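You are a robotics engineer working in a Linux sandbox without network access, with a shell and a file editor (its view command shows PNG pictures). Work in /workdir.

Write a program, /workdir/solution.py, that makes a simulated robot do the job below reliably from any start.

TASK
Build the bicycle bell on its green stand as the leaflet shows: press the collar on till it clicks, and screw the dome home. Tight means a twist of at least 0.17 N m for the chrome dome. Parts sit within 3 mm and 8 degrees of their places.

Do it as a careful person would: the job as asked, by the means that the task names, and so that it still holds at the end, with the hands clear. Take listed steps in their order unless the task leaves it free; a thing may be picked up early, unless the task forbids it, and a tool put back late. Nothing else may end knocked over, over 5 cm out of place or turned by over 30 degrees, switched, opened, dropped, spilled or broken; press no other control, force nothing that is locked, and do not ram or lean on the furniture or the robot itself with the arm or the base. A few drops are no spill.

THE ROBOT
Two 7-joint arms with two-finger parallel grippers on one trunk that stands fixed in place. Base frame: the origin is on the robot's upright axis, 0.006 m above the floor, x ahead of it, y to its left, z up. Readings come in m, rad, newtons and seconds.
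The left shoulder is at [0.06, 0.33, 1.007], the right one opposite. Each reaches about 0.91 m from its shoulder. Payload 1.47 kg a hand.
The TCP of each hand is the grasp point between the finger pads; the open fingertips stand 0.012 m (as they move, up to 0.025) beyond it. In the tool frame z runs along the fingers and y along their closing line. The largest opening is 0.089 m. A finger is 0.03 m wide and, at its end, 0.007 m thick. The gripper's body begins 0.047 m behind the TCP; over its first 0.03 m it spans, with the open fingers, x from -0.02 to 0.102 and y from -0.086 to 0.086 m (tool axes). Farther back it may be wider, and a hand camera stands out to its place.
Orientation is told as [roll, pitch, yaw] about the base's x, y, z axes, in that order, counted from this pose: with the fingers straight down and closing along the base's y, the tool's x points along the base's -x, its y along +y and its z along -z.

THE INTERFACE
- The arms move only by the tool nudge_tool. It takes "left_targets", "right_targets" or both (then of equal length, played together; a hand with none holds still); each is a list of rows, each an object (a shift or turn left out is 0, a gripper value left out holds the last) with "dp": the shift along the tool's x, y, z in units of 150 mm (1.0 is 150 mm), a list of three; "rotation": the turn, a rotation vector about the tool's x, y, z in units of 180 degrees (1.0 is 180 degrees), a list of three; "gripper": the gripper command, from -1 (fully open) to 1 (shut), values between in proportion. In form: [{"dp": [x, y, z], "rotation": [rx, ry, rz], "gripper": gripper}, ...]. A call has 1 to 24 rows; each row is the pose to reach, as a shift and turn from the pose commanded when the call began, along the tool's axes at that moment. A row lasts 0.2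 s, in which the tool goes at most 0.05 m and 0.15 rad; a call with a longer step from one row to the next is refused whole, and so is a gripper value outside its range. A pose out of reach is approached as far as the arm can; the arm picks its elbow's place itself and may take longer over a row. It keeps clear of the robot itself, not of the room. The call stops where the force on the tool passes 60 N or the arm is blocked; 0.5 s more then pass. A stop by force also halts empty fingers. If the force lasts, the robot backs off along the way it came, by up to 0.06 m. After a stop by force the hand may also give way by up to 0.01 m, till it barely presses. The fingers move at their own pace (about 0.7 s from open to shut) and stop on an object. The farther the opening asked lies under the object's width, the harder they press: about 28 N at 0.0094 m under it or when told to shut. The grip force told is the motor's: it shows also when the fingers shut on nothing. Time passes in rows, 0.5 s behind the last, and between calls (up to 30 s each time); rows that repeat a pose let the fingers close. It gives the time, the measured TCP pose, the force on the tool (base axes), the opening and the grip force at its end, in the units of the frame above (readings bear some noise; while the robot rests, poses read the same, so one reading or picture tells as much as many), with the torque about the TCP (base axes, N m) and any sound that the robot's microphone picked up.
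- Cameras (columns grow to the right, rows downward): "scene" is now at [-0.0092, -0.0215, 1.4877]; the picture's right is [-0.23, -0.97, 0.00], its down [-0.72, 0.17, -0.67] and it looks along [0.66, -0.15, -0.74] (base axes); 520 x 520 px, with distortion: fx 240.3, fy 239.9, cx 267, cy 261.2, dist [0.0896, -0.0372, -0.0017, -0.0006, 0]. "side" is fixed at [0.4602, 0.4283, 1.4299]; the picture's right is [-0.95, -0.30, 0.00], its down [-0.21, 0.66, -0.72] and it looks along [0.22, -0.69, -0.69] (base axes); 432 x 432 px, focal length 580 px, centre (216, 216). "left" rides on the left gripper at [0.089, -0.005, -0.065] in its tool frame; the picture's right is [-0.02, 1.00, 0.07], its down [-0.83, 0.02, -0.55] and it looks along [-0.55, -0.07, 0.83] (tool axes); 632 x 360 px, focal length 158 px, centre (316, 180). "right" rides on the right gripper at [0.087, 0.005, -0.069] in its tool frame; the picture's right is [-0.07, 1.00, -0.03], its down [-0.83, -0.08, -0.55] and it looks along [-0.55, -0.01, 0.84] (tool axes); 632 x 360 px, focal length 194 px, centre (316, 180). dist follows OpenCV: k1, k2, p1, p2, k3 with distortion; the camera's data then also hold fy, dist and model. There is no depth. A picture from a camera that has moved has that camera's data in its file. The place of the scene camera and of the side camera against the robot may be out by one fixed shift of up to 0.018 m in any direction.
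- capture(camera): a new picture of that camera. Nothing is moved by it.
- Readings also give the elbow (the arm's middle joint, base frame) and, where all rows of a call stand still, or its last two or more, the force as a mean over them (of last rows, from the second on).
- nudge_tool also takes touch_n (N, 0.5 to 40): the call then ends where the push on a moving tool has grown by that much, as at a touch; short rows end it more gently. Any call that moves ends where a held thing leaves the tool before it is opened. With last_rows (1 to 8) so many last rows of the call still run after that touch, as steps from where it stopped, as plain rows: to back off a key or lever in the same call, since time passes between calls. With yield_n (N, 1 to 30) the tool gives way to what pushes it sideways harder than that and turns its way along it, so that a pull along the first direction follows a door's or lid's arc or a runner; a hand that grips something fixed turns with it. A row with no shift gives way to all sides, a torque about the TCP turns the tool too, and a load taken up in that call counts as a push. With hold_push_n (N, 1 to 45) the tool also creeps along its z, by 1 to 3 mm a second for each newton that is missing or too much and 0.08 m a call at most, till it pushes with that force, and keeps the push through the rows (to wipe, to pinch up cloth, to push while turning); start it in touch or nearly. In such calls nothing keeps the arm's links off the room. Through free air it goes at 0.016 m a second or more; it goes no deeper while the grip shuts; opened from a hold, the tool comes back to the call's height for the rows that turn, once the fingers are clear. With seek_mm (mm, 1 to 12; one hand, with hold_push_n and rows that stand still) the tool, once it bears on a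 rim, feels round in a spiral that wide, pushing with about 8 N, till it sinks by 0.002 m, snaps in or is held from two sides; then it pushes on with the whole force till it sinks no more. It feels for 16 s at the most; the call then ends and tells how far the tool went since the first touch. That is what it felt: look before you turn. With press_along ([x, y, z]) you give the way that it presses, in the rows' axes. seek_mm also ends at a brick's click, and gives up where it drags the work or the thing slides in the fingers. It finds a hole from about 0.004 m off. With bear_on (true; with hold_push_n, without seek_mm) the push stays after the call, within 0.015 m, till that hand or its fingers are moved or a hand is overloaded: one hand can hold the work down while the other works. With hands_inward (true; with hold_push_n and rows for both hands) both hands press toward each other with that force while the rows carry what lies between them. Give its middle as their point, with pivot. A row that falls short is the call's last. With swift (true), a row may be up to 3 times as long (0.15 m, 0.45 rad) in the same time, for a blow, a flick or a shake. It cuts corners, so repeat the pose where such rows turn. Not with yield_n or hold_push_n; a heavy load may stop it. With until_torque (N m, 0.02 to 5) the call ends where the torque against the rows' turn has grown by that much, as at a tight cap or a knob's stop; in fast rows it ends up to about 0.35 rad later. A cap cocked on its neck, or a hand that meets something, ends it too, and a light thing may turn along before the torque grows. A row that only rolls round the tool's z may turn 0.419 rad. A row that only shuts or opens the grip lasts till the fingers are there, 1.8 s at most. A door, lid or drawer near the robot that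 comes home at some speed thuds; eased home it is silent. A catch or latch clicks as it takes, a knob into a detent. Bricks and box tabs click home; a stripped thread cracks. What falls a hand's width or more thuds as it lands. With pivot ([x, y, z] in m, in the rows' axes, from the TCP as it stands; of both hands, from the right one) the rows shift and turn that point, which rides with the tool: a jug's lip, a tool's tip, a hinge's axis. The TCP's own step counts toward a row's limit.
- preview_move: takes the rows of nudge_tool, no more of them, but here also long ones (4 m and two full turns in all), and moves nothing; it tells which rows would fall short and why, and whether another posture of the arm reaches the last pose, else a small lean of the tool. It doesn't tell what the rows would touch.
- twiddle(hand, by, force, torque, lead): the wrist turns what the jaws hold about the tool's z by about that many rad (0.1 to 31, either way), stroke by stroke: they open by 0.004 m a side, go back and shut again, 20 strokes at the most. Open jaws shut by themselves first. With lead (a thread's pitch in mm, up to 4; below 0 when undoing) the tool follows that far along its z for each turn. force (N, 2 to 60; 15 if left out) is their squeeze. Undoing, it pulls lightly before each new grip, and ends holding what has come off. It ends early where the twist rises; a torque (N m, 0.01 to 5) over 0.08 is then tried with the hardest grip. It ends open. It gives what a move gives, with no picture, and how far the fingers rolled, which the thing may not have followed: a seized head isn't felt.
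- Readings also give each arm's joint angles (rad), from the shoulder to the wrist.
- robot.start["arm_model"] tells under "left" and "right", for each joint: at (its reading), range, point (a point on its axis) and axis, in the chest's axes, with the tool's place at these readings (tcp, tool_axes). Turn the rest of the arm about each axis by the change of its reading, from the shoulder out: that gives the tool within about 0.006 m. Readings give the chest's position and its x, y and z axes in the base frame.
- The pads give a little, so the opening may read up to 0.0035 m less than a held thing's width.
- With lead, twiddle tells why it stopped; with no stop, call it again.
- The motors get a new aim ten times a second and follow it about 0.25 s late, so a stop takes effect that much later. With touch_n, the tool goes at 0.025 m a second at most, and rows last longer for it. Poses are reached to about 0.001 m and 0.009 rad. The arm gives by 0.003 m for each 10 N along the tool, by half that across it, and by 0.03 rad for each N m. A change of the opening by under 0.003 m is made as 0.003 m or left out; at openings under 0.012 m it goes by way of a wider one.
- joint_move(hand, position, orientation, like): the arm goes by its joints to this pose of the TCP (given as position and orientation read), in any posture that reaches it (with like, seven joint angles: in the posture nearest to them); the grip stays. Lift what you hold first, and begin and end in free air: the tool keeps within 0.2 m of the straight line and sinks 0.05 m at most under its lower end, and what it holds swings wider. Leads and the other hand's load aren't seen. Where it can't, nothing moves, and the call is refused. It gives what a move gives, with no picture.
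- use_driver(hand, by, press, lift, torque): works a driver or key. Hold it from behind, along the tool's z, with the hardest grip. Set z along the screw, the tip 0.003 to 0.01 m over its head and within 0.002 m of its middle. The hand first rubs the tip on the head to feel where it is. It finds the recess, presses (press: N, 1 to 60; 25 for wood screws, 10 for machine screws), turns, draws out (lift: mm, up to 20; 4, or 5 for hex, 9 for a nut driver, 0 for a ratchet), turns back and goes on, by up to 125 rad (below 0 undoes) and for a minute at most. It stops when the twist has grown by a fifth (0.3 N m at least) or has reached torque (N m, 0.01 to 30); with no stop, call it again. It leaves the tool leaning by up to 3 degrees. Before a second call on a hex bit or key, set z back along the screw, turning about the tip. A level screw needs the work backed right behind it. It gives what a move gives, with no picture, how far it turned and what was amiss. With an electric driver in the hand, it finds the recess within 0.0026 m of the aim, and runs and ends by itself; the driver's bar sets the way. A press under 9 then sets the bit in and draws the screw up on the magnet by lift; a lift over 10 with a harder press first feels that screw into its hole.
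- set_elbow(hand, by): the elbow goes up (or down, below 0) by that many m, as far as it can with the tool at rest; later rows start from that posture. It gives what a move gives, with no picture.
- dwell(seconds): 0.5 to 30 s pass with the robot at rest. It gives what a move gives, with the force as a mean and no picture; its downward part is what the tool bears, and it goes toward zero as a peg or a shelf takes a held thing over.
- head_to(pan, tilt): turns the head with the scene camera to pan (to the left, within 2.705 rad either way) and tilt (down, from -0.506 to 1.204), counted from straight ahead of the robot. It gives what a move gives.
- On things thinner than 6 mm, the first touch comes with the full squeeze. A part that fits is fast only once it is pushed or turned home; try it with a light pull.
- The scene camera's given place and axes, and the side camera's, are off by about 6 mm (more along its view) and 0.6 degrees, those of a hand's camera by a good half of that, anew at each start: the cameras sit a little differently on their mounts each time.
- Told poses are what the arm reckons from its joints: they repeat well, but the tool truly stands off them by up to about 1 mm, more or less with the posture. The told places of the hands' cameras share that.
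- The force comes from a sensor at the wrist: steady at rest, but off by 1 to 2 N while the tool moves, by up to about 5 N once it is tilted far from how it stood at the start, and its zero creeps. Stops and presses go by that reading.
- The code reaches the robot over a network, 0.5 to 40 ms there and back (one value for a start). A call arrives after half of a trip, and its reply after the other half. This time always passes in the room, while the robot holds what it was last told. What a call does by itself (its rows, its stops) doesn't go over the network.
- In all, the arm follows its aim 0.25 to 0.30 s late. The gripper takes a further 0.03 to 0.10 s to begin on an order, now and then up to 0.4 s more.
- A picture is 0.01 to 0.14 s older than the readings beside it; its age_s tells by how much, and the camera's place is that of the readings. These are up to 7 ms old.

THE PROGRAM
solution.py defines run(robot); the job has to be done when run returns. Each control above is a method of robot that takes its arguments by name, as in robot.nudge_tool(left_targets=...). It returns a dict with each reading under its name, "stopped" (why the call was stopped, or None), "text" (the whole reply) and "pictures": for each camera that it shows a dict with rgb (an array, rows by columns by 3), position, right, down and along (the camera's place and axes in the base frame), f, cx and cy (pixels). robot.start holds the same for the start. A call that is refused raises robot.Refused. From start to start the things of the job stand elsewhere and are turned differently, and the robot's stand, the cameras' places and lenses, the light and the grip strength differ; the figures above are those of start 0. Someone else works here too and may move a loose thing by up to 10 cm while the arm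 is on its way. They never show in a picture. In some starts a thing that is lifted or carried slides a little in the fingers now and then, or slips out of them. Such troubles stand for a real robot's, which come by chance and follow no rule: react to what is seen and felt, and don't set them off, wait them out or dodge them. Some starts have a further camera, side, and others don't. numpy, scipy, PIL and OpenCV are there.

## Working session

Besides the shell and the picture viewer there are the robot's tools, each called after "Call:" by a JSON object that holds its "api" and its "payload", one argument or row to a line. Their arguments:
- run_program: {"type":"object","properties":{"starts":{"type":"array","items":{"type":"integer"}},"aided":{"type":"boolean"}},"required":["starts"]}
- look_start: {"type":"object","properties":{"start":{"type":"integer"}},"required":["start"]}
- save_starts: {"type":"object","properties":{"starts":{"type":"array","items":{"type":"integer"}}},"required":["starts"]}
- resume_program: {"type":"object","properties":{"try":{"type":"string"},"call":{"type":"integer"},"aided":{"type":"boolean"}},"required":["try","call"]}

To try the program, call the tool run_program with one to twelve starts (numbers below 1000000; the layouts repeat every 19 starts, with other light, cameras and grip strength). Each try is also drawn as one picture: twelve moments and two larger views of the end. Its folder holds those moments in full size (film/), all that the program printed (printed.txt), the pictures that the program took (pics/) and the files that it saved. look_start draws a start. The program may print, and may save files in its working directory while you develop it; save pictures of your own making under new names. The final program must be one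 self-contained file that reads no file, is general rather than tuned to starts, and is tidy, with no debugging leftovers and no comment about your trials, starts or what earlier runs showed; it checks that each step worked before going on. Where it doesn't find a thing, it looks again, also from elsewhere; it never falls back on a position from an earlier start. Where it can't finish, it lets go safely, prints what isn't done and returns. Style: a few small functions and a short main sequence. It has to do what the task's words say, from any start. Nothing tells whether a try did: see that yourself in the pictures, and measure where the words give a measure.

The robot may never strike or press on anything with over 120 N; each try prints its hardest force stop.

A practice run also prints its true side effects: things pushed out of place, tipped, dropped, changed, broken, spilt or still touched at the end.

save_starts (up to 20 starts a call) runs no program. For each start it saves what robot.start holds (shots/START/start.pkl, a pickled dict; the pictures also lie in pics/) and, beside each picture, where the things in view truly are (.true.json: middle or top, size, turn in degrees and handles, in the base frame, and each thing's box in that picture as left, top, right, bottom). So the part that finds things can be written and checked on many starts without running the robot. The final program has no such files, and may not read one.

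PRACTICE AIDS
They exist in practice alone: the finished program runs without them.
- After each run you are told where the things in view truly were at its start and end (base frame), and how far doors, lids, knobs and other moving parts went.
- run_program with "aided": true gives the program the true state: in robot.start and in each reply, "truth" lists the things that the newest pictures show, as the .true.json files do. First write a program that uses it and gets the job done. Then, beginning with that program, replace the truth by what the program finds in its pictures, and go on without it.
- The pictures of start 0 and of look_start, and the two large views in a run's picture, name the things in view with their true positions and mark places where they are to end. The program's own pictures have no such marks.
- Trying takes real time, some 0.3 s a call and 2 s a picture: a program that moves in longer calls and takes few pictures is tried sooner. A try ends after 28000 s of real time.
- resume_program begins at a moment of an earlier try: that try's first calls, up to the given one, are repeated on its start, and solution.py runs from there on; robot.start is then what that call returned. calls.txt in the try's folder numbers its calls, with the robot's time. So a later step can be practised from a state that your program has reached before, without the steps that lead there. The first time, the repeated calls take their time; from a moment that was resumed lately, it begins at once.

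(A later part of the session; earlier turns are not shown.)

```bash
cd /workdir && cat src/b_kit.py; ls runs/079_start159; cat runs/079_start159/printed.txt | head -30
```

```text
# ---------------------------------------------------------------- the kit
# The stand's frame has its origin on the board under the post, x to the right and y toward the leaflet.
# A part's frame has its origin at the lower end of its bore. The figures are those of a kit of size 1.

FOOT, FLOOR, RIM, SHOULDER, POST_TOP = 19.1, 63.2, 69.3, 77.5, 90.3
LEVER_PIN, COG_PIN, PIN_TOP = (-2.0, -18.25), (13.72, 0.0), 73.8
SPINNER_ARM, BAR, COLLAR = 17.2, 14.5, 7.6
ROUND = 24
BOARD_X, BOARD_Y, BOARD_THICKNESS = (-222.6, 222.6), (-101.0, 91.0), 12.2
PEGS = [("spring", -86, 35.7, 6.0, 6.0), ("cog", -86, -40.5, 5.0, 4.2), ("collar", 86, 30, 5.8, 4.6),
        ("ring", 86, -46, 8.2, 4.7), ("ring", 136, -46, 8.2, 4.7), (None, -159, -51, 6, 3.5), (None, -154, 30, 6, 3)]

# Mean and spread of the parts' tints, counted from a grey as bright as the board.
LOOKS = {"lever": ((-0.8, -0.11, -0.22), (0.45, 0.11, 0.13)), "spring": ((-0.55, 0.38, 0.46), (0.4, 0.12, 0.22)),
         "cog": ((0.3, 0.03, 0.05), (0.3, 0.035, 0.05)), "spinner": ((-0.8, 1.15, 0.06), (0.55, 0.4, 0.35)),
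         "ring": ((-0.35, 0.22, 0.66), (0.5, 0.08, 0.24)), "collar": ((-0.95, 0.06, 0.05), (0.42, 0.055, 0.085)),
         "dome": ((-0.08, 0.0, 0.01), (0.35, 0.05, 0.045))}


def stand_shape(size):
    def pin(radius, bottom, top, x=0.0, y=0.0):
        return lathe((radius, bottom), (radius, top - 0.9), (radius - 0.9, top), x=x, y=y, sides=12)

    rim = [circle(radius, RIM, -96, 227, 72) for radius in (27.15, 28.35)]
    wall = [np.vstack([circle(r, z, a, a + 19, 1) for r in (27.6, 28.3) for z in (FLOOR - 1, RIM - 0.1)])
            for a in range(-96, 227, 19)]
    tab = prism([(-19.2, -20), (-27.7, -28.3), (-19.4, -35.6), (-9, -38.6), (-6.2, -27)], (FLOOR - 1.8, FLOOR))
    return Shape([box((-45.55, 45.55), (-35.3, 35.3), (0, FOOT)), box((-38.5, -24.8), (-13.7, 13.7), (FOOT, 56.7)),
                  lathe((10.5, -24.8), (10.5, 36.4), x=45.4, sides=16)[:, ::-1],
                  lathe((28.35, 60.5), (27.15, FLOOR), sides=48), tab,
                  pin(2.03, FLOOR, PIN_TOP, *LEVER_PIN), pin(2.03, FLOOR, PIN_TOP, *COG_PIN),
                  lathe((3.2, FLOOR), (3.2, SHOULDER), sides=12), pin(2.58, SHOULDER, POST_TOP)],
                 rim, wall, size, step=1.8)


def board_shape(size):
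    return Shape([box(BOARD_X, BOARD_Y, (-BOARD_THICKNESS, 0))], size=size, step=5)


def boards_shape(size, next_edge):
    """The kit's board and the one to its left."""
    heights = (-size * BOARD_THICKNESS, 0)
    return Shape([box(*size * np.array([BOARD_X, BOARD_Y]), heights), box((-400, next_edge), (-114, 106), heights)],
                 step=2.5)


def surroundings_shape(size, next_edge):
    """What stands about the board: the table, the next kit, the wall, the leaflets and the pegs."""
    table, back = -BOARD_THICKNESS * size, 106
    slope = [(back, table), (back + 150, table + 280), (400, table + 280), (400, table)]
    pegs = [size * lathe((radius, 0), (radius, top), x=x, y=y, sides=10)
            for _, x, y, z, r in PEGS for radius, top in ((r, z), (r - 2.4, z + 3.5))]
    return Shape([box((-900, 600), (-145, 400), (-200, table)), box((-900, next_edge - 25), (-110, 150), (0, 26)),
                  box((-900, -480), (-110, 150), (0, 130)),
                  box((560, 600), (-600, 400), (0, 110)), box((490, 600), (-600, 400), (110, 600)),
                  np.array([(x, y, z) for x in (-900, 340) for y, z in slope]),
                  box((-900, next_edge + 4), (-118, 110), (table, 3)), *pegs], step=20)


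class Part:
    """A loose part. A hold is (frame, width): the jaws close along the frame's y, on its origin.

    The first of the holds is the one for fitting; entry is how far over its seat the part meets its pin,
    and slack how far it slides down by itself. Twins are the moves that leave the part looking as it did.
    """

    def __init__(self, name, size, solids, bore, holds, seat, entry, slack=0.0, symmetry=ROUND, reversible=False):
        self.name, self.symmetry, self.entry, self.slack = name, symmetry, size * entry, slack
        self.shape = Shape(solids, [circle(*bore)] if bore else [], size=size, step=3 if name == "dome" else 1.2)
        self.holds = [(shift(*size * np.array(point)) @ frame, size * width) for point, frame, width in holds]
        self.seat = shift(*size * np.array(seat[:3])) @ turn(z=seat[3] * DEG)
        self.flip = about(self.shape.middle, turn(x=np.pi))
        self.twins = [turn(z=2 * np.pi * n / symmetry) @ over
                      for over in (np.eye(4), self.flip)[:1 + reversible] for n in range(symmetry)]
        cloud = CHANCE.uniform(self.shape.sparse.min(0), self.shape.sparse.max(0), (1500, 3))
        self.flesh = cloud[self.shape.distances(cloud) < 0][:100]
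        self.pose, self.lost, self.fitted, self.loose = np.eye(4), True, False, name in ("collar", "dome")
        self.captive, self.goes, self.turned, self.false_spots, self.failed_picks = False, 0, 0.0, [], []

    def middle(self):
        return apply(self.pose, self.shape.middle)


def kit_parts(size):
    """The parts in the leaflet's order."""
    across, along, flat = np.eye(4), turn(z=np.pi / 2), turn(x=np.pi / 2)
    sector = apply(turn(z=10.9 * DEG), prism([(3, -2.8), (3, 2.8), (20.2, 4.2), (20.2, -4.2)], (0, 2)))
    lever = [lathe((3.62, 0), (3.62, 7.2), sides=16), box((-30.6, -3.6), (-4, 4), (0, 2)),
             box((-32.75, -30.6), (-7.7, 7.7), (0, 21)), sector]
    ends = (-SPINNER_ARM, SPINNER_ARM)
    spinner = [lathe((4.76, 0), (4.76, 11.6), sides=16), np.vstack([lathe((6, 11.6), (6, BAR), x=x) for x in ends]),
               *[lathe((1.97, BAR), (1.97, 20.4), (1.4, 21), x=x, sides=12) for x in ends]]
    crown = [(29.5 * np.cos(a) ** 0.89, 7.35 + 15.4 * np.sin(a) ** 0.89) for a in np.linspace(0, 1.4, 7)]
    return [
        Part("lever", size, lever, (2.6, 7.2),
             [*[((-31.7, y, z), along, 2.15) for y, z in ((0, 10), (-3.5, 16.5), (3.5, 16.5), (-5, 10), (5, 10))],
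              ((-31.7, 0, 16), across, 15.4), ((0, 0, 4.5), across, 7.3), ((0, 0, 3.6), flat, 7.2),
              *[((-17, y, 1), flat, 2) for y in (-2, 2)]],
             (*LEVER_PIN, FLOOR, 35.8), PIN_TOP - FLOOR, symmetry=1),
        Part("spring", size, [lathe((5.65, 0), (5.65, 8.1))], (4.3, 8.1),
             [((0, 0, 5.6), across, 11.4), ((0, 2.5, 4), flat, 8.1)],
             (*LEVER_PIN, FLOOR + 2, 103), PIN_TOP - FLOOR - 2, slack=2.8, reversible=True),
        Part("cog", size, [lathe((8.75, 4), (8.75, 9.5)), lathe((4, 0), (4, 10.2), sides=16)], (2.2, 10.2),
             [((0, 0, 6), across, 18), ((0, 0, 8.5), across, 18), ((0, 7, 6.75), flat, 5.5)],
             (*COG_PIN, FLOOR, 12), PIN_TOP - FLOOR, slack=3),
        Part("spinner", size, spinner, (3.52, BAR),
             [((0, 0, 13), across, 12), ((0, 0, 13), along, 46.4), ((0, 0, 5), along, 9.5),
              *[((10, y, 13), flat, 2.9) for y in (-3.5, 3.5)]], (0, 0, FLOOR, 0), POST_TOP - FLOOR, symmetry=2),
        *[Part("ring", size, [lathe((6.55, 0), (6.55, 4.1))], (2.8, 4.1),
               [((0, 0, 2.9), across, 13.4), ((0, 0, 4.6), across, 13.4), ((0, 3, 2), flat, 4.1)],
               (x, 0, FLOOR + BAR, 0), 6.5, reversible=True) for x in ends],
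        Part("collar", size, [lathe((6.05, 0), (6.05, COLLAR))], (3.1, COLLAR),
             [((0, 0, 5.3), across, 12), ((0, 0, 1.8), across, 12), ((0, 2.5, COLLAR / 2), flat, COLLAR)],
             (0, 0, FLOOR + BAR, 0), POST_TOP - FLOOR - BAR, slack=4),
        Part("dome", size, [lathe((29.5, 0), *crown, sides=36)], None, [((0, 0, z), across, 59) for z in (3.8, 6.3)],
             (0, 0, RIM + 1, 98), POST_TOP - RIM - 1)]


def fingertip(opening):
    """How far the fingertips stand beyond the TCP: the fingers swing on links."""
    return np.sqrt(55 ** 2 - (opening / 2 - 9) ** 2) - 30.8


@functools.cache
def finger_cores(opening):
    """Points well inside the ends of the fingers."""
    across = np.outer((-1, 1), opening / 2 + np.array([3, 5, 7])).ravel()
    return box(np.linspace(-13.5, 13.5, 15), across, fingertip(opening) - np.array([0.5, 4, 10]))


@functools.cache
def jaw_solids(opening):
    tip, half, solids = fingertip(opening), opening / 2, []
    for side in (-1, 1):
        links = [box((-16, 16), (half + 2, half + 25), (tip - 42,)), box((-18, 18), (10, half + 48), (tip - 75,))]
        solids += [solid * (1, side, 1) for solid in (box((-15, 15), (half, half + 7), (tip - 42, tip)),
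                                                      box((-9, 9), (half, half + 12), (tip - 42, tip - 8)),
                                                      np.vstack(links))]
    return solids + [np.vstack([box((-22, 22), (-45, 45), (-47,)), box((-40, 40), (-62, 62), (-105, -250))])]


@functools.cache
def jaw_shape(opening):
    return Shape(jaw_solids(opening), step=50)


@functools.cache
def hand_shape(opening):
    extras = [box((-62, -30), (-30, 30), (-150, -72)), box((66, 114), (-32, 32), (-100, -44))]
    return Shape(jaw_solids(opening) + extras, step=9)


def pad_shape(opening):
    """The far and lower edges of the pads' faces, which the hand's own camera sees against the room."""
    tip = fingertip(opening)
    lines = [np.array([(-14.7, y, tip - 30), (-14.7, y, tip - 3)]) for y in (-opening / 2 - 0.15, opening / 2 + 0.15)]
    lines += [np.array([(-12, line[0, 1], tip), (12, line[0, 1], tip)]) for line in lines]
    return Shape([], [line * (-1, 1, -1) for line in lines], [box((0, 1), (0, 1), (300, 301))])
calls.txt
film
film.png
pics
printed.txt
solution.py
Trouble: the collar went down without a click, as it does when it is upside down
Trouble: the collar is caught
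Trouble: the collar is caught
Trouble: the collar is caught
Trouble: the collar is caught
Trouble: the collar is caught
Trouble: the collar is caught
Trouble: the collar is caught
Trouble: the collar is caught
Trouble: the collar is caught
Trouble: the collar is caught
Trouble: the collar is caught
Trouble: the collar is caught
Trouble: the ring is no longer where it was
Trouble: the ring is no longer where it was
Not done: ring, collar, dome
```

```bash
cd /workdir && grep -n "hold_push" runs/079_start159/calls.txt | cut -c1-420 | head -20; echo; head -c 1500 runs/079_start159/calls.txt; echo; for s in 147 149 151 152 156 157 167 172 173; do echo == $s; grep -n "hold_push" runs/079_start$s/calls.txt | cut -c1-300 | head -5; done
```

```text
1 5.9 s joint_move
2 8.4 s joint_move
3 12.9 s nudge_tool
4 13.9 s dwell
5 13.9 s capture
6 16.3 s nudge_tool
7 17.3 s dwell
8 17.3 s capture
9 21.9 s nudge_tool
10 26.4 s nudge_tool
11 27.5 s dwell
12 27.5 s capture
13 29.8 s nudge_tool
14 30.8 s dwell
15 30.8 s capture
16 35.4 s nudge_tool
17 43.4 s nudge_tool
18 46.8 s nudge_tool
19 52.3 s nudge_tool
20 56.5 s nudge_tool
21 57.5 s dwell
22 57.5 s capture
23 60.5 s nudge_tool
24 61.5 s dwell
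25 61.5 s capture
26 64.9 s nudge_tool
27 65.9 s dwell
28 65.9 s capture
29 68.5 s nudge_tool
30 69.5 s dwell
31 69.5 s capture
32 72.1 s nudge_tool
33 73.1 s dwell
34 73.1 s capture
35 76.5 s nudge_tool
36 77.5 s dwell
37 77.5 s capture
38 80.7 s nudge_tool
39 81.7 s dwell
40 81.7 s capture
41 85.8 s nudge_tool
42 89.8 s nudge_tool
43 90.8 s dwell
44 90.8 s capture
45 93.8 s nudge_tool
46 94.8 s dwell
47 94.8 s capture
48 98.5 s nudge_tool
49 99.5 s dwell
50 99.5 s capture
51 102.3 s nudge_tool
52 103.3 s dwell
53 103.3 s capture
54 105.9 s nudge_tool
55 106.9 s dwell
56 106.9 s capture
57 110.1 s nudge_tool
58 111.1 s dwell
59 111.1 s capture
60 114.1 s nudge_tool
61 115.2 s dwell
62 115.2 s capture
63 117.9 s nudge_tool
64 120.7 s nudge_tool
65 121.7 s dwell
66 121.7 s capture
67 126.5 s nudge_tool
68 127.6 s dwell
69 127.6 s capture
70 130.2 s nudge_tool
71 131.2 s dwell
72 131.2 s capture
73 136.1 s nudge_tool
74 137.1 s dwell
75 137.1 s capture
76 139.6 s nudge_tool
77 140.6 s dwell
78 140.6 s capture
79 145.0 s nudge_tool
80 146.
== 147
== 149
== 151
== 152
== 156
== 157
== 167
== 172
== 173
```

```bash
cd /workdir && cat src/d_hand.py; cat rs.sh mk.sh fin.sh lg.sh
```

```text
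# ---------------------------------------------------------------- the hands

FULL_STRETCH, OPEN, FLANGE = 647.0, 89.0, (0, 0, -247)
ELBOW_UP = [0.0, 0.0, 0.0, 1.77, 0.0, 1.37, 1.57]


def above(pose, height):
    """A tool pose raised within the plane of its pads."""
    return shift(*height * unit(UP - pose[2, 1] * pose[:3, 1])) @ pose


class Hand:
    def __init__(self, robot, side):
        self.robot, self.side = robot, side
        start = robot.start
        self.shoulder = 1000 * (np.array(start["chest position"]) + start["arm_model"][side]["point"][0])
        self.arm_error = np.zeros(3)
        self.read(start)
        self.told_mount = inv(self.pose) @ camera_pose(start["pictures"][side])
        self.mount_error = np.zeros(6)
        self.home = self.backdrops = self.bell = self.load = None
        self.width, self.grip, self.free_force = 0.0, np.eye(4), self.force

    @property
    def mount(self):
        return self.told_mount @ nudge(self.mount_error)

    def set_errors(self, mount_error, arm_error):
        self.mount_error, self.arm_error = mount_error, arm_error
        self.read(self.reply)

    def read(self, reply):
        self.reply = reply
        self.pose = shift(*1000 * np.array(reply[self.side + "_position"]) + self.arm_error)
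        self.pose[:3, :3] = Rotation.from_euler("xyz", reply[self.side + "_orientation"]).as_matrix() @ DOWN[:3, :3]
        self.opening, self.elbow = 1000 * reply[self.side + "_opening"], 1000 * np.array(reply[self.side + "_elbow"])
        self.force = np.array(reply[self.side + "_force"])
        self.torque = np.array(reply[self.side + "_torque"])
        return reply

    def twist(self, point):
        """The torque on the tool (N m) about the upright axis through a point."""
        return self.torque[2] + np.cross(at(self.pose) - point, self.force)[2] / 1000

    def down(self):
        """The way straight down, in the tool's axes."""
        return list(-self.pose[2, :3])

    def wound_up(self):
        """Tells whether the wrist has flipped over, which leaves it little play."""
        return self.reply[self.side + "_joint angles"][5] < 0

    def unfold(self):
        """Goes home by the joints, into the posture with the elbow up."""
        angles = Rotation.from_matrix((self.home @ DOWN)[:3, :3]).as_euler("xyz")
        self.read(self.robot.joint_move(hand=self.side, position=list(at(self.home) / 1000),
                                        orientation=list(angles), like=ELBOW_UP))
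        if self.reply["stopped"]:
            raise Trouble(f"the {self.side} arm did not get home ({self.reply['stopped']})")

    def raise_elbow(self):
        self.read(self.robot.set_elbow(hand=self.side, by=0.2))

    def wrist(self, pose):
        """How far the wrist is from the shoulder at this pose, and how far the hand is rolled."""
        flange = apply(pose, FLANGE) - self.shoulder
        forearm = flange - 300 * UP
        outward = unit(forearm - (forearm @ pose[:3, 2]) * pose[:3, 2])
        return norm(flange - 76 * outward), np.arctan2(-outward @ pose[:3, 1], outward @ pose[:3, 0])

    def reaches(self, pose, spare=0.0):
        stretch, roll = self.wrist(pose)
        return 290 < stretch < FULL_STRETCH - spare and abs(roll) < 2.7 - spare / 100

    def raised(self, pose, height):
        """The pose lifted to at least this height, and drawn in as far as the reach asks."""
        pose = shift(z=max(0, height - at(pose)[2])) @ pose
        inward = unit((self.shoulder - at(pose)) * (1, 1, 0))
        return shift(*1.2 * inward * max(0, self.wrist(pose)[0] - FULL_STRETCH)) @ pose

    def line(self, start, end, step=30.0):
        """Poses along the straight way, rolling the way round that the wrist allows."""
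        change = inv(start) @ end
        roll = np.arctan2(change[1, 0] - change[0, 1], change[0, 0] + change[1, 1])
        roll += 2 * np.pi * round((self.wrist(end)[1] - self.wrist(start)[1] - roll) / (2 * np.pi))
        swing = turn_of(change @ turn(z=-roll))
        count = int(max(norm(at(change)) / step, (norm(swing) + abs(roll)) / 0.135)) + 1
        return [start @ shift(*at(change) * s) @ turn(*swing * s) @ turn(z=roll * s)
                for s in np.arange(1, count + 1) / count]

    def targets(self, origin, poses, **grip):
        rows, twist = [], np.zeros(3)
        for step in inv(origin) @ poses:
            short = turn_of(step)
            twist = min(short, short - 2 * np.pi * unit(short), key=lambda way: norm(way - twist))
            rows.append({"dp": list(at(step) / 150), "rotation": list(twist / np.pi), **grip})
        return {self.side + "_targets": rows}

    def can_follow(self, *stations):
        """Asks the robot whether the arm would get through these poses."""
        legs = [self.line(start, end, 50) for start, end in itertools.pairwise((self.pose, *stations))]
        stride = 1 + sum(map(len, legs)) // (24 - len(legs))
        poses = [pose for leg in legs for pose in leg[::-stride][::-1]]
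        return "fall short" not in self.robot.preview_move(**self.targets(self.pose, poses))["text"]

    def play(self, poses, opening=None, **options):
        """Runs through the poses; tells whether it did so without a stop."""
        grip = {} if opening is None else {"gripper": float(np.clip(1 - 2 * opening / OPEN, -1, 1))}
        origin = self.pose
        for first in range(0, len(poses), 24):
            batch = poses[first:first + 24]
            self.read(self.robot.nudge_tool(**self.targets(origin, batch, **grip), **options))
            origin = batch[-1]
            if self.load and ("left the tool" in str(self.reply["stopped"]) or self.opening < 0.4 * self.width):
                self.load.lost = True
                raise Trouble(f"the {self.unload().name} slipped out of the fingers")
            if self.reply["stopped"] or norm(at(self.pose) - at(origin)) > 15:
                return False
        return True

    def glide(self, *stations, step=30.0):
        """Goes through free air by way of these poses, and comes to rest."""
        legs = [self.line(start, end, step) + [end] * 2 for start, end in itertools.pairwise((self.pose, *stations))
                if not np.allclose(start, end)]
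        if not self.play(sum(legs, []) + [stations[-1]]):
            raise Trouble(f"the {self.side} hand did not get through ({self.reply['stopped'] or 'out of reach'})")

    def feel(self, pose, force=4.0):
        """Creeps to the pose; tells whether it got there without touching anything."""
        way = at(pose) - at(self.pose)
        shares = np.linspace(1, 0, int(norm(way) / 0.8) + 2)[1:]
        return self.play([shift(*-way * share) @ pose for share in shares] + [pose], touch_n=force)

    def lower(self, pose, heights):
        """Creeps down in stages, until the same touch is felt twice. Gives the height that is left."""
        for height in heights:
            if not any(self.feel(above(pose, height)) for _ in range(2)):
                break
        return at(self.pose)[2] - at(pose)[2]

    def press(self, force, **options):
        """Pushes straight down with this force."""
        self.play([self.pose] * 10, self.opening, hold_push_n=force, press_along=self.down(), **options)

    def relief(self):
        """The shift that eases the sideways push on the tool."""
        return shift(*0.2 * (self.force - self.free_force)[:2])

    def bear_down(self, force):
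        """Keeps pushing straight down. A slanted hand also pushes sideways, so it gives way as the push grows."""
        for share in (0.3, 0.6, 0.8, 1, 1, 1, 1):
            self.play([self.relief() @ self.pose] * 6, hold_push_n=share * force, press_along=self.down())
            say('  sideways', self.force - self.free_force, at(self.pose))  #dev
        self.press(force, bear_on=True)

    def set_jaws(self, opening):
        if abs(opening - self.opening) > 0.5:
            self.play([self.pose] * 4, opening)

    def close_on(self, width):
        self.set_jaws(0)
        say(' closed', self.opening, width, self.force)  #dev
        if abs(self.opening - width) > 2 + 0.06 * width or self.opening < 0.4 * width:
            raise Trouble(f"the jaws closed to {self.opening:.0f} mm on a part of {width:.0f} mm")

    def unload(self):
        part, self.load = self.load, None
        part.pose = self.pose @ self.grip
        return part

    def rest(self):
        self.read(self.robot.dwell(seconds=0.5))

    def tare(self):
        self.rest()
        self.free_force = self.force

    def look(self):
        self.tare()
        return View(self.robot.capture(camera=self.side)["pictures"][self.side], self)
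#!/bin/bash
# rs.sh RUN START CALL ["python line"] : dev build that resumes the build at that call
cd /workdir; python3 st.py $1 $2 $3 > /tmp/x.py; cat >> /tmp/x.py <<F

def run(robot):
    bench = restore(robot)
    ${4:-pass}
    any(attempt(clear_hands, bench) for _ in range(3))
    build(bench)
    any(attempt(clear_hands, bench) for _ in range(3))
    missing = [part.name for part in bench.parts if not part.fitted]
    print("Not done: " + ", ".join(missing) if missing else "The bell is built.")
F
./mk.sh /tmp/x.py
#!/bin/bash
# mk.sh [extra.py] : dev build
cd /workdir; cat src/[a-y]_*.py $1 dev_wrap.py > solution.py; python3 -c "import ast;ast.parse(open('solution.py').read())"
#!/bin/bash
cd /workdir; cat src/[a-y]_*.py | grep -v '#dev' > solution.py
python3 - <<'P'
import ast,re,builtins
s=open('solution.py').read();t=ast.parse(s)
for i,l in enumerate(s.split('\n'),1):
    if len(l)>120: print('long',i,len(l),l.strip()[:70])
loads={n.id for n in ast.walk(t) if isinstance(n,ast.Name) and isinstance(n.ctx,ast.Load)}|{n.attr for n in ast.walk(t) if isinstance(n,ast.Attribute) and isinstance(n.ctx,ast.Load)}
defs={n.name for n in ast.walk(t) if isinstance(n,(ast.FunctionDef,ast.ClassDef))}|{n.id for n in ast.walk(t) if isinstance(n,ast.Name) and isinstance(n.ctx,ast.Store)}|{n.attr for n in ast.walk(t) if isinstance(n,ast.Attribute) and isinstance(n.ctx,ast.Store)}|{n.arg for n in ast.walk(t) if isinstance(n,ast.arg)}|{(a.asname or a.name) for n in ast.walk(t) if isinstance(n,(ast.Import,ast.ImportFrom)) for a in n.names}
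print('unused',defs-loads)
print('undefined',{n.id for n in ast.walk(t) if isinstance(n,ast.Name)}-defs-set(dir(builtins)))
for f in ast.walk(t):
    if isinstance(f,ast.FunctionDef):
        L={n.id for n in ast.walk(f) if isinstance(n,ast.Name) and isinstance(n.ctx,ast.Load)}
        S={n.id for n in ast.walk(f) if isinstance(n,ast.Name) and isinstance(n.ctx,ast.Store)}|{a.arg for a in f.args.args}
        if S-L-{'_'}: print(f.name,S-L-{'_'})
print(len(s.split('\n')),'lines')
P
#!/bin/bash
# lg.sh RUN START [from to]
awk -v a=${3:-0} -v b=${4:-99999} '{n=$1; sub("#","",n); if (n+0>=a && n+0<=b || n+0==0) print}' /workdir/runs/$(printf %03d $1)_start$2/full.txt | sed -E "s/ +/ /g; s/\[ /[/g; s/hand would fall short': 'row [0-9, ]*//; s/\(1 is at the shoulder\)//; s/; another posture.*//; s/stopped in row ([0-9]+) \((left|right) hand\)/row \1/; s/the force on the tool changed by as much as was asked; the/touch/" | cut -c1-${W:-210}
```

```bash
cd /workdir && cat t_look3.py; cat dev_wrap.py | head -70; grep capture runs/079_start159/calls.txt | awk '{printf "%s(%d) ", $1, $2}'; echo; ls runs/079_start159/pics | grep png | tr '\n' ' '
```

```text
from t_look import *
import sys
def sheet(run,items,out):
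    rows=[]
    for s,P in items:
        C=[c for c in cams(f'runs/{run}_start{s}') if np.linalg.norm(np.array(c[2]['position'])-P)<.17]
        ims=[]
        for c in C:
            im=crop(c[2],c[3],P,.04,240).astype(int)
            if ((im[...,2]-im[...,1]>70)).mean()>.012: ims.append((c,im.astype(np.uint8)))
        ims=ims[-4:]+[(C[-1],crop(C[-1][2],C[-1][3],P,.04,240))]
        for c,im in ims: cv2.putText(im,f'{s}:{c[0]}',(4,16),0,.5,(0,255,255),1)
        rows.append(np.hstack([im for _,im in ims]))
    cv2.imwrite(out,np.vstack(rows))
if __name__=='__main__': sheet(sys.argv[1],eval(sys.argv[2]),'v/chk.png')


# ---- development wrapper
import pickle, traceback, sys
np.set_printoptions(precision=2, suppress=True, linewidth=200)
LOG = []
DEV = {"calls": 0, "truth": {}, "bench": None}
class Spy:
    def __init__(s, robot):
        s._r = robot; s.start = robot.start; s.Refused = robot.Refused; s.note(robot.start)
    def note(s, r):
        if r.get("truth"):
            names = {t["name"] for t in r["truth"]}
            for n in names:
                new = [t for t in r["truth"] if t["name"] == n]
                if len(new) >= len(DEV["truth"].get(n, [])): DEV["truth"][n] = new
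        DEV["last"] = r
    def __getattr__(s, name):
        def call(**kw):
            DEV["calls"] += 1
            r = getattr(s._r, name)(**kw); s.note(r)
            extra = {k: v for k, v in r.items() if k not in s.start and k not in ("truth", "pictures", "text", "stopped") and "mean" not in k and "joints allow" not in k and "stopped in" not in k and "so far" not in k and "still pressing" not in k}
            if name != "capture" and "every row" not in r["text"] and (extra or r.get("stopped")): print("   #%d" % DEV["calls"], name, (r.get("stopped") or "")[:90], str(extra)[:400], [np.round(r.get(k + "_joint angles", []), 1) for k in ("left", "right") if k + "_targets" in kw and "short" in str(extra) + str(r.get("stopped"))] or "")
            return r
        return call
def say(*a): print("#%d" % DEV["calls"], *[round(float(x), 2) if isinstance(x, (float, np.floating)) else x for x in a])
NAMES={'lever':'thumb lever','spring':'lever spring','cog':'cog','spinner':'spinner','ring':'striker ring','collar':'collar','dome':'chrome dome'}
def check(part, pose=None):
    pose = part.pose if pose is None else pose
    if pose is None: return "none"
    s = "%s lean %.0f" % (apply(inv(DEV["bench"].board_pose), at(pose)).round(1), lean(pose) / DEG)
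    T = DEV["truth"].get(NAMES[part.name]); m = apply(pose, part.shape.middle)
    if not T: return s
    t = min(T, key=lambda t: norm(1000 * np.array(t["centre"]) - m))
    return s + " | true d %s tilt %s" % ((1000 * np.array(t["centre"]) - m).round(1), t["tilt"])
_look = Hand.look
def look(self):
    v = _look(self); b = DEV["bench"]; r = DEV["last"]
    pic = dict(r["pictures"][self.side]); pic["rgb"] = cv2.imencode(".png", pic["rgb"])[1]
    v.n = len(LOG)
    LOG.append(dict(call=DEV["calls"], tag="/".join(f.name for f in traceback.extract_stack()[-6:-1]), side=self.side, pic=pic, w=self.opening, truth=r.get("truth"),
                    stand=b.pose, board=b.board_pose, size=b.size, parts=[None if p.lost else p.pose for p in b.parts], fitted=[p.fitted for p in b.parts], edge=b.next_edge, joints=self.reply[self.side + "_joint angles"], load=b.parts.index(self.load) if self.load else None, grip=self.grip,
                    told_mount=self.told_mount, errors=[(h.mount_error, h.arm_error) for h in b.hands]))
    return v
Hand.look = look
_init = Bench.__init__
def init(self, robot): DEV["bench"] = self; _init(self, robot)
Bench.__init__ = init
_run = run
def run(robot):
    import io; out = sys.stdout; sys.stdout = buf = io.StringIO()
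    try: _run(Spy(robot))
    except Exception: traceback.print_exc(file=sys.stdout)
    finally:
        sys.stdout = out; text = buf.getvalue(); open("full.txt", "w").write(text)
        print("\n".join(l[:200] for l in text.splitlines() if any(w in l for w in ("Trouble", "Error", "Not done", "built")))[-500:])
        b = DEV["bench"]
        pickle.dump(dict(views=LOG, start=dict(b.robot.start), truth=DEV["truth"], errors=[(h.mount_error, h.arm_error) for h in b.hands], stand=b.pose, board=b.board_pose, size=b.size), open("log.pkl", "wb"))
5(13) 8(17) 12(27) 15(30) 22(57) 25(61) 28(65) 31(69) 34(73) 37(77) 40(81) 44(90) 47(94) 50(99) 53(103) 56(106) 59(111) 62(115) 66(121) 69(127) 72(131) 75(137) 78(140) 81(146) 84(166) 87(172) 91(181) 96(190) 109(217) 121(235) 124(241) 128(250) 131(255) 135(265) 139(272) 145(289) 159(321) 170(337) 173(343) 176(348) 179(352) 183(362) 186(366) 192(379) 205(405) 217(422) 220(428) 224(436) 227(442) 230(448) 233(453) 238(459) 251(485) 265(509) 268(514) 271(520) 274(524) 278(532) 281(537) 286(550) 299(575) 309(590) 312(596) 315(601) 318(606) 321(612) 324(617) 329(631) 342(656) 352(671) 355(677) 358(682) 361(686) 365(694) 369(702) 375(713) 388(738) 398(753) 401(759) 404(764) 422(803) 425(809) 429(818) 432(822) 435(828) 438(833) 457(873) 460(879) 463(883) 472(899) 475(905) 479(914) 485(937) 506(976) 509(982) 513(990) 518(1006) 538(1043) 541(1049) 545(1058) 551(1079) 572(1119) 575(1125) 579(1134) 584(1150) 604(1186) 607(1192) 611(1201) 616(1216) 636(1253) 639(1259) 643(1268) 649(1289) 670(1329) 673(1335) 677(1344) 683(1364) 704(1404) 707(1410) 711(1418) 717(1439) 738(1481) 741(1487) 745(1496) 750(1511) 770(1548) 773(1554) 777(1562) 782(1578) 802(1615) 805(1621) 809(1629) 814(1645) 834(1683) 837(1689) 841(1697) 846(1714) 866(1752) 869(1758) 873(1767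) 879(1806) 889(1823) 892(1829) 896(1838) 902(1879) 
000_left.png 000_right.png 000_scene.png 000_side.png 007_left.png 010_left.png 016_right.png 019_right.png 030_left.png 033_left.png 037_left.png 040_left.png 044_left.png 048_left.png 051_left.png 057_right.png 060_right.png 064_right.png 067_right.png 071_right.png 074_right.png 078_right.png 083_right.png 087_right.png 090_right.png 094_right.png 097_right.png 101_right.png 105_right.png 108_right.png 113_right.png 119_right.png 134_right.png 147_right.png 151_right.png 155_right.png 159_right.png 163_right.png 168_right.png 175_right.png 191_right.png 203_right.png 206_right.png 209_right.png 212_right.png 217_right.png 220_right.png 227_right.png 241_right.png 254_right.png 257_right.png 261_right.png 265_right.png 268_right.png 271_right.png 276_right.png 290_right.png 305_right.png 308_right.png 312_right.png 315_right.png 319_right.png 322_right.png 328_right.png 342_right.png 352_right.png 355_right.png 358_right.png 362_right.png 365_right.png 368_right.png 373_right.png 387_right.png 397_right.png 401_right.png 404_right.png 407_right.png 411_right.png 415_right.png 422_right.png 435_right.png 446_right.png 449_right.png 452_right.png 471_right.png 474_right.png 478_right.png 481_right.png 484_right.png 487_right.png 507_right.png 510_right.png 514_right.png 523_right.png 526_right.png 530_right.png 537_right.png 558_right.png 562_right.png 566_right.png 571_right.png 592_right.png 595_right.png 599_right.png 605_right.png 627_right.png 630_right.png 634_right.png 640_right.png 660_right.png 663_right.png 667_right.png 673_right.png 693_right.png 696_right.png 700_right.png 707_right.png 728_right.png 731_right.png 736_right.png 742_right.png 763_right.png 766_right.png 771_right.png 777_right.png 798_right.png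 801_right.png 806_right.png 811_right.png 831_right.png 834_right.png 838_right.png 844_right.png 864_right.png 867_right.png 871_right.png 876_right.png 897_right.png 900_right.png 904_right.png 909_right.png 930_right.png 933_right.png 937_right.png 943_right.png 953_right.png 956_right.png 961_right.png 967_right.png 
```

```bash
cd /workdir && cat src/f_find.py
```

```text
# ---------------------------------------------------------------- finding the stand

def blur(image, sigma):
    return cv2.GaussianBlur(np.asarray(image, np.float32), (0, 0), sigma)


def peaks(scores, count, apart):
    """The indices of the highest peaks."""
    tops = np.argwhere(scores == maximum_filter(scores, apart))
    return sorted(map(tuple, tops), key=lambda top: -scores[top])[:count]


def green_patches(views):
    """The places in the work space where the pictures agree on a green patch of the stand's size."""
    points = np.array([plane((400, 900, 8), (-500, 500, 8), z) for z in range(700, 840, 10)])
    green = -np.ma.stack([view.tints_at(points)[..., 1] for view in views]).clip(-0.2, 0.05).mean(0).filled(0)
    scores = np.array([blur(layer, 3) - 1.5 * blur(layer, 8) for layer in green])
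    return [points[top] for top in peaks(scores, 6, (9, 11, 11))]


def fit_kit(hands, views, pose, size, errors, reaches):
    """Fits the stand's pose, the kit's size and the errors of the hands. Gives the agreement and these."""
    stand, board = stand_shape(size), board_shape(size)
    layers = [(view, *layer) for view in views for layer in ((stand, ()), (board, [(stand, pose)]))]
    pads = [(view, pad_shape(view.opening), None) for view in views[::2]]

    def changed(change):
        return pose @ shift(*change[:3]) @ turn(z=change[3] * DEG), size * (1 + change[4]), errors + change[5:]

    def place(change):
        new_pose, new_size, new_errors = changed(change)
        for hand, error in zip(hands, np.split(new_errors, 2)):
            hand.set_errors(error[:6], error[6:])
        grown = new_pose @ np.diag([new_size / size] * 3 + [1])
        return [grown] * len(layers) + [view.tool @ DOWN for view, _, _ in pads]

    change = fit(layers + pads, place, [10, 10, 10, 8, 0.05] + [3, 3, 5, 0.3, 0.3, 0.3, 0.3, 0.3, 0.3] * 2, reaches)
    shares = [view.agreement(shape, pose, screens) for (view, shape, screens), pose in zip(layers, place(change))]
    return np.mean(shares), *changed(change)


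def spot_stand(hands, views):
    """The stand's pose, the kit's size and the errors of the hands, roughly; None if it is not in the pictures."""
    for point in green_patches(views):
        facing = np.arctan2(point[1], point[0]) - np.pi / 2
        poses = [shift(*point + z * UP) @ turn(z=facing + skew * DEG) for z in (-8, 12) for skew in (-10, 0, 10)]
        fits = [fit_kit(hands, views, pose, 1.0, np.zeros(18), (10, 8, 8, 6, 5, 4, 3, 2)) for pose in poses]
        agreement, *best = max(fits, key=lambda found: found[0])
        if agreement > 0.45:
            return best
    return None


def find_stand(bench):
    """Looks over the table from on high, from new places until the stand shows."""
    for ahead, inward in ((80, (0, 150)), (20, (20, 120)), (-40, (0, 150))):
        views = []
        for hand, side in zip(bench.hands, (1, -1)):
            for way in inward:
                hand.glide(shift(*at(hand.home) + (ahead, -side * way, 0)) @ turn(y=-35 * DEG) @ turn(z=np.pi) @ DOWN)
                views.append(hand.look())
            hand.glide(hand.home)
        if found := spot_stand(bench.hands, views):
            return fit_kit(bench.hands, views, *found, (2,)), views
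    raise Trouble("the green stand is not to be seen")


def measure_kit(bench):
    """Looks at the stand from all round, which also tells how the cameras sit on the hands."""
    bench.park()
    (expected, pose, size, errors), overview = find_stand(bench)
    bench.set_kit(pose, size)
    for hand in bench.hands:
        hand.glide(hand.home)
    sights = [(hand, bench.viewpoint(hand, apply(pose, (0, 0, RIM + 10)), distance, roll, pitch))
              for hand in bench.hands
              for roll, distance, pitch in ((-2.3, 190, 0), (-1.5, 110, -20), (-0.7, 190, 20), (0, 115, 0),
                                            (0.7, 190, -20), (1.5, 130, 15), (2.3, 115, -10))]
    views = [view for hand, sight in sights for view in bench.look_from(hand, sight)]
    agreement, pose, size, _ = fit_kit(bench.hands, views or overview, pose, size, errors, (8, 6, 5, 4, 3, 2, 2, 2))
    say('kit', agreement, expected, at(pose), at(pose) - at(bench.pose), size, len(views), _)  #dev
    if agreement < 0.8 * expected or len(views) < 9:
        raise Trouble("the stand cannot be measured")
    bench.set_kit(pose, size)
    bench.clarity = agreement
    learn_backdrops(bench, overview + views)


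def learn_backdrops(bench, views):
    """Notes how the board, the table, the bell's steel floor and the stand's foot look to each camera."""
    def usual_tint(hand, area):
        points, screens = apply(bench.pose, bench.size * area + 0.2 * UP), [(bench.stand, bench.pose)]
        tints = np.ma.vstack([view.tints_at(points, screens) for view in views if view.hand is hand])
        return np.median(tints.data[tints[..., 0].filled(GLARE) < GLARE], axis=0)

    areas = [plane((-200, 200, 12), (-90, 80, 12), 0), plane((245, 420, 8), (-100, 90, 8), -BOARD_THICKNESS),
             plane((-16, 16, 2), (-16, 16, 2), FLOOR), plane((-42, 43, 4), (-32, 33, 4), FOOT)]
    for hand in bench.hands:
        hand.backdrops = [usual_tint(hand, area) for area in areas]
        hand.bell = apply(bench.pose, bench.size * circle(36, FLOOR))


# ---------------------------------------------------------------- finding the parts

def likeness(view, name):
    """For each pixel, the chance that it shows such a part."""
    def density(mean, spread):
        return np.exp(-0.5 * (((view.tints - mean) / spread) ** 2).sum(2)) / np.prod(spread)

    if name not in view.likeness:
        board, table, steel, green = view.hand.backdrops
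        grey = board + (0, 0.8, 0.8) * (steel - board)
        parts = {other: density(grey + mean, spread) for other, (mean, spread) in LOOKS.items()
                 if {name, other} != {"cog", "dome"}}
        bell = cv2.fillConvexPoly(np.zeros(view.rgb.shape[:2]), view.pixels(view.hand.bell).astype(np.int32), 1)
        backdrop = sum(weight * density(mean - (0.15, 0, 0), (0.35, 0.035, 0.045))
                       for mean, weight in ((board, 1), (table, 1), (steel, bell * (name != "dome"))))
        backdrop += density(green, (0.4, 0.07, 0.06))
        view.likeness[name] = blur(parts[name] / (0.8 * parts[name] + 0.2 * sum(parts.values()) + backdrop + 0.3), 0.8)
    return view.likeness[name]


def colour_cover(views, part, poses):
    """For each pose, how far the pictures have the part's colour where it would be."""
    points = part.flesh @ poses[:, :3, :3].transpose(0, 2, 1) + poses[:, None, :3, 3]
    return np.mean([sample(likeness(view, part.name), view.pixels(points)).mean(1) for view in views], axis=0)


def likely_spots(bench, views, part):
    """The places on the bench that look most like the part."""
    points = bench.ground.points + 6 * UP
    seen = [view.shows(points.reshape(-1, 3), bench.things(part)[1:]).reshape(points.shape[:2]) for view in views]
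    chances = [sample(likeness(view, part.name), view.pixels(points)) for view in views]
    chance = np.sum(np.multiply(seen, chances), axis=0) / (np.sum(seen, axis=0) + 0.5)
    if norm(part.middle() - apply(bench.pose, RIM * UP)) > 80:
        chance[points[..., 2] > at(bench.pose)[2] + 10] *= 0.15
    width = {"dome": 7, "lever": 3, "spinner": 3}.get(part.name, 1.7)
    x, y, _ = np.moveaxis(apply(inv(bench.board_pose), points), 2, 0)
    scores = (blur(chance, width) - blur(chance, 3 * width)) * (x > bench.next_edge - 8) * (y > -130) * (y < 112)
    for shape, pose in bench.things(part)[3:]:
        near = norm(points - apply(pose, shape.middle), axis=2) < shape.radius + 15
        scores[near] *= shape.distances(apply(inv(pose), points[near] - 4 * UP)) > 4
    for spot in part.false_spots:
        scores *= norm(points - spot, axis=2) > 15
    for place in [part.pose, *bench.pegs(part)]:
        scores *= 1 + np.exp(-norm((points - at(place))[..., :2], axis=2) / 40)
    return [points[top] for top in peaks(scores, 4, 15)]


def climb(bench, views, part, spot, tipping, count):
    """Resting poses near the spot in which the part covers its own colour, the best first."""
    skin = part.shape.sparse - part.shape.middle
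    skin = skin[skin[:, 2] < skin[:, 2].min() + 1] if tipping < 0.5 else skin

    def settle(turns, middles):
        points = skin @ turns.transpose(0, 2, 1) + middles[:, None]
        heights = middles[:, 2] + (bench.ground.under(points) - points[..., 2]).max(1)
        poses = np.tile(np.eye(4), (count, 1, 1))
        poses[:, :3, :3] = turns
        poses[:, :3, 3] = np.c_[middles[:, :2], heights] - turns @ part.shape.middle
        return poses, colour_cover(views, part, poses) - 0.004 * heights

    def spin(angle):
        return Rotation.from_rotvec(CHANCE.normal(0, angle, (count, 3)) * (tipping, tipping, 1)).as_matrix()

    poses, scores = settle(spin(2), spot + CHANCE.normal(0, 4, (count, 3)))
    for step in np.geomspace(1, 0.08, 90):
        middles = poses[:, :3, :3] @ part.shape.middle + poses[:, :3, 3] + CHANCE.normal(0, 5 * step, (count, 3))
        new_poses, new_scores = settle(spin(0.5 * step) @ poses[:, :3, :3], middles)
        better = new_scores > scores
        poses[better], scores[better] = new_poses[better], new_scores[better]
    return poses[np.argsort(-scores)]


def lowest_pose(bench, part, spot):
    """How a part that is put down upright on the spot comes to rest: it may lean on a board's edge."""
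    tilts = box(range(-24, 25, 3), range(-24, 25, 3), (0,)) * DEG
    poses = [shift(*spot) @ turn(*tilt) @ shift(*-part.shape.middle) for tilt in tilts]
    skins = [apply(pose, part.shape.sparse) for pose in poses]
    rises = [np.max(bench.ground.under(skin) - skin[:, 2]) for skin in skins]
    return shift(z=min(rises)) @ poses[np.argmin(rises)]


def distinct(part, poses, count):
    """The first poses that differ from each other."""
    kept = []
    for pose in poses:
        if len(kept) < count and all(np.trace((inv(other) @ pose @ same)[:3, :3]) < 2.9
                                     for other in kept for same in part.twins):
            kept.append(pose)
    return kept


def match(views, part, pose, screens):
    """How well the pictures show the part at this pose (0 to 1). Chrome mirrors the board, so its edges are faint."""
    edges = np.mean([view.agreement(part.shape, pose, screens) for view in views])
    return edges * np.sqrt(colour_cover(views, part, pose[None])[0]) * (1.3 if part.name == "dome" else 1)


def in_sight(views, part, pose, screens):
    return np.mean([view.shows(apply(pose, part.flesh), screens) for view in views]) > 0.5


def recognise(bench, views, part, spot):
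    """How well the part is seen near the spot, and its pose."""
    screens = bench.things(part)[1:]

    def standing(pose):
        pose = fit_pose(views, part.shape, pose, [2, 2, 0.1, 0.001, 0.001, 10], screens=screens)
        return 1.15 * match(views, part, pose, screens), pose

    def lying(pose):
        for reaches in ((5, 4, 3, 2), (3, 2, 2)):
            skin = apply(pose, part.shape.sparse)
            pose = shift(z=-max(0, np.min(skin[:, 2] - bench.ground.under(skin)))) @ pose
            pose = fit_pose(views, part.shape, pose, [2, 2, 0.2, 5, 5, 10], reaches, screens)
        return match(views, part, pose, screens), pose

    def free(pose):
        inside = [shape.distances(apply(inv(place) @ pose, part.flesh)) < -0.5 for shape, place in bench.things(part)]
        return np.any(inside, axis=0).mean() < 0.5 and all(
            norm(apply(pose, part.shape.middle) - other.middle()) > 10
            for other in bench.parts if other.name == part.name and other is not part and not other.lost)

    seats = [bench.seat(part) @ shift(z=height) for height in ((0, 3) if part.name == "dome" else (0,))]
    upright = [place for place in seats + bench.pegs(part) if norm(at(place) - spot) < 22]
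    upright += list(climb(bench, views, part, spot, 0, 30)[:6:2])
    tipped = distinct(part, climb(bench, views, part, spot, 0.1, 40), 2)
    if part.name == "dome":
        middle = apply(tipped[0], part.shape.middle)
        tipped = [lowest_pose(bench, part, middle + offset) for offset in box((-6, 0, 6), (-6, 0, 6), (0,))]
        tipped += [shift(*at(pose)[:2], bench.ground.under(at(pose))) @ part.flip for pose in tipped]
    else:
        tipped += distinct(part, climb(bench, views, part, spot, 1, 200), 10)
    if not part.lost:
        tipped.append(part.pose)
    found = [(quality * free(pose), pose) for quality, pose in [*map(standing, upright), *map(lying, tipped)]]
    quality, pose = max(found, key=lambda one: one[0])
    # The collar looks alike both ways up, so it is taken to lie as it last did.
    turned_over = part.name == "collar" and pose[:3, 2] @ (part.pose[:3, 2] + 0.3 * UP) < 0
    return quality, pose @ part.flip if turned_over else pose


def next_edge(bench, views):
    """Where the neighbouring board ends, to the left of the kit."""
    local = plane((-330, bench.size * BOARD_X[0] - 10, 1), (-70, 70, 4), 0)
    unlike = [abs(view.tints_at(apply(bench.board_pose, local)) - view.hand.backdrops[0]).sum(2) for view in views]
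    profile = np.ma.median(np.ma.vstack(unlike), axis=0).filled(0)
    return local[0, 2 + np.argmax(profile[4:] - profile[:-4]), 0]


def search(bench, views, part):
    """Looks through pictures of the bench for a part whose place is not known."""
    found = [(0.2, part.pose)]
    for rank, spot in enumerate(likely_spots(bench, views, part)):
        square = spot + box((-8, 0, 8), (-8, 0, 8), (0,))
        clear = [view for view in views if view.shows(square, [(bench.stand, bench.pose)]).sum() > 5]
        if clear and found[-1][0] < 0.45:
            quality, pose = recognise(bench, clear, part, spot)
            found.append((quality * 0.8 ** rank, pose))
    quality, part.pose = max(found, key=lambda one: one[0])
    part.lost = quality <= 0.2
    say('search', part.name, np.array([one[0] for one in found[1:]]), check(part))  #dev


def track_stand(bench, views):
    """Keeps up with the stand, which is loose, and with what is fitted on it. Tells how far it has gone."""
    screens = bench.things()[3:] + [(hand.load.shape, hand.pose @ hand.grip) for hand in bench.hands if hand.load]

    def rated(pose, *reaches):
        spread = np.array([1, 1, 0.001, 0.0001, 0.0001, 1]) * max(reaches, default=1)
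        pose = fit_pose(views, bench.stand, pose, spread, (*reaches, 4, 3, 2, 2), screens)
        agreement = np.mean([view.agreement(bench.stand, pose, screens) for view in views]) / bench.clarity
        return agreement * (0.7 if norm(at(pose) - at(bench.pose)) > 40 else 1), pose

    found = [rated(bench.pose)]
    if found[0][0] < 0.58 and len(views) > 1:
        found += [rated(shift(*(point - at(bench.pose))[:2]) @ bench.pose @ turn(z=skew * DEG), 10, 8, 8, 6, 5)
                  for point in [at(bench.pose), *green_patches(views)[:2]] for skew in range(-45, 46, 15)]
    agreement, pose = max(found, key=lambda one: one[0])
    way = at(pose) - at(bench.pose)
    say(' stand', agreement, len(found), way[:2], heading(inv(bench.pose) @ pose) / DEG)  #dev
    if agreement < 0.46:
        raise Trouble("the stand is not where it was")
    if len(views) == 1:
        pose = shift(*-way / 2) @ pose
    for part in bench.parts:
        if part.fitted:
            part.pose = pose @ inv(bench.pose) @ part.pose
    bench.pose = pose
    bench.ground = Ground(bench)
    return norm(way)


def swivelled_pose(views, part, screens):
    """The pose of a part that may have turned on its pin."""
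    poses = np.array([part.pose @ turn(z=angle * DEG) for angle in sorted(range(-90, 90, 3), key=abs)])
    covers = colour_cover(views, part, poses)
    start = poses[np.argmax(covers > covers.max() - 0.03)]
    change = fit([(view, part.shape, screens) for view in views], lambda change: [start @ nudge(change)] * len(views),
                 [0.15, 0.15, 0.01, 0.001, 0.001, 3], (4, 3, 2, 2))
    return start @ turn(z=change[5] * DEG)


def track_fitted(bench, views):
    """Sees whether the fitted parts that can swivel or jump off have stayed in their places."""
    uncovered = bench.parts[:1] if bench.on_pin(bench.parts[-1]) else bench.parts
    for part in [part for part in uncovered if part.fitted]:
        screens = bench.things(part)[2:]
        part.pose = bench.seat(part) if part.symmetry == ROUND else swivelled_pose(views, part, screens)
        if part.name == "ring" and in_sight(views, part, part.pose, screens):
            part.lost = match(views, part, part.pose, screens) < 0.15
        part.fitted = bench.seated(part)
        if part.name in ('lever', 'spinner', 'ring'): say('  ', part.name, heading(inv(bench.seat(part)) @ part.pose) / DEG, match(views, part, part.pose, screens), part.fitted)  #dev
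    bench.ground = Ground(bench)


def survey_bench(bench, distance):
    """Pictures of the whole bench, with the places of the stand and the boards brought up to date."""
    right, middle, left = (bench.inspect(apply(bench.board_pose, (x, -20, 0)), distance, 2) for x in (210, 0, -190))
    views = right + middle + left
    track_stand(bench, middle)
    bench.board_pose = fit_pose(views, board_shape(bench.size), bench.board_pose, [3, 3, 0.001, 0.0001, 0.0001, 1],
                                (8, 6, 4, 3, 2), bench.things()[2:])
    bench.set_next_edge(next_edge(bench, left))
    say('edge', next_edge(bench, left), at(inv(bench.pose) @ bench.board_pose), heading(inv(bench.pose) @ bench.board_pose) / DEG)  #dev
    return views


def survey_bell(bench, distance):
    """Pictures of the bell and the stand's foot from all round."""
    views = bench.inspect(apply(bench.pose, RIM * UP), distance - 90, 4)
    track_stand(bench, views)
    track_fitted(bench, views)
    return views


def review(bench, part, hands=None):
    """Looks at the bell and notes how this part sits on its pin, and whether the others have stayed."""
    views = bench.inspect(apply(bench.seat(part), part.shape.middle), hands=hands)
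    track_stand(bench, views)
    screens = bench.things(part)[2:]
    poses = [fit_pose(views, part.shape, bench.seat(part) @ shift(z=height), [1, 1, 1, 2, 2, 6], screens=screens)
             for height in np.arange(0, part.entry + 2, 3)]
    qualities = [match(views, part, pose, screens) * 0.93 ** rank for rank, pose in enumerate(poses)]
    part.pose, part.lost = poses[np.argmax(qualities)], max(qualities) < (0.36 if part.name == "dome" else 0.2)
    say('review', part.name, np.array(qualities), at(inv(bench.seat(part)) @ part.pose), heading(inv(bench.seat(part)) @ part.pose) / DEG, check(part))  #dev
    track_fitted(bench, views)


def confirm(bench, part, last_pose):
    """Takes a close look where the part seems to be, and tells whether it is there."""
    views = bench.inspect(part.middle(), pitch=-30 if part.name == "dome" else 0, least=0)
    quality, pose = recognise(bench, views, part, part.middle()) if views else (0, last_pose)
    say('confirm', part.name, quality, check(part, pose))  #dev
    part.false_spots.append(part.middle())
    part.pose, part.lost = (pose, False) if quality > 0.27 else (last_pose, True)
    return not part.lost


def locate(bench, part):
    """Finds the part's pose; if it is not where it was, searches the bench from new places."""
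    last_pose, part.false_spots = part.pose, []
    near_bell = norm(at(last_pose) - apply(bench.pose, RIM * UP)) < 80
    if near_bell and (part.lost or part.turned):
        review(bench, part)
    if not part.lost and confirm(bench, part, last_pose):
        return
    surveys = [survey_bell, survey_bench] if near_bell else [survey_bench, survey_bell]
    for distance, survey in itertools.product((220, 190, 270), surveys):
        views = survey(bench, distance)
        for _ in range(3):
            for other in sorted(bench.parts, key=lambda other: -other.shape.radius):
                if other.lost and (other.name == part.name or survey is survey_bench):
                    search(bench, views, other)
            if part.lost:
                break
            if confirm(bench, part, last_pose):
                return
    part.goes += 5
    raise Trouble(f"the {part.name} is not to be seen")
```

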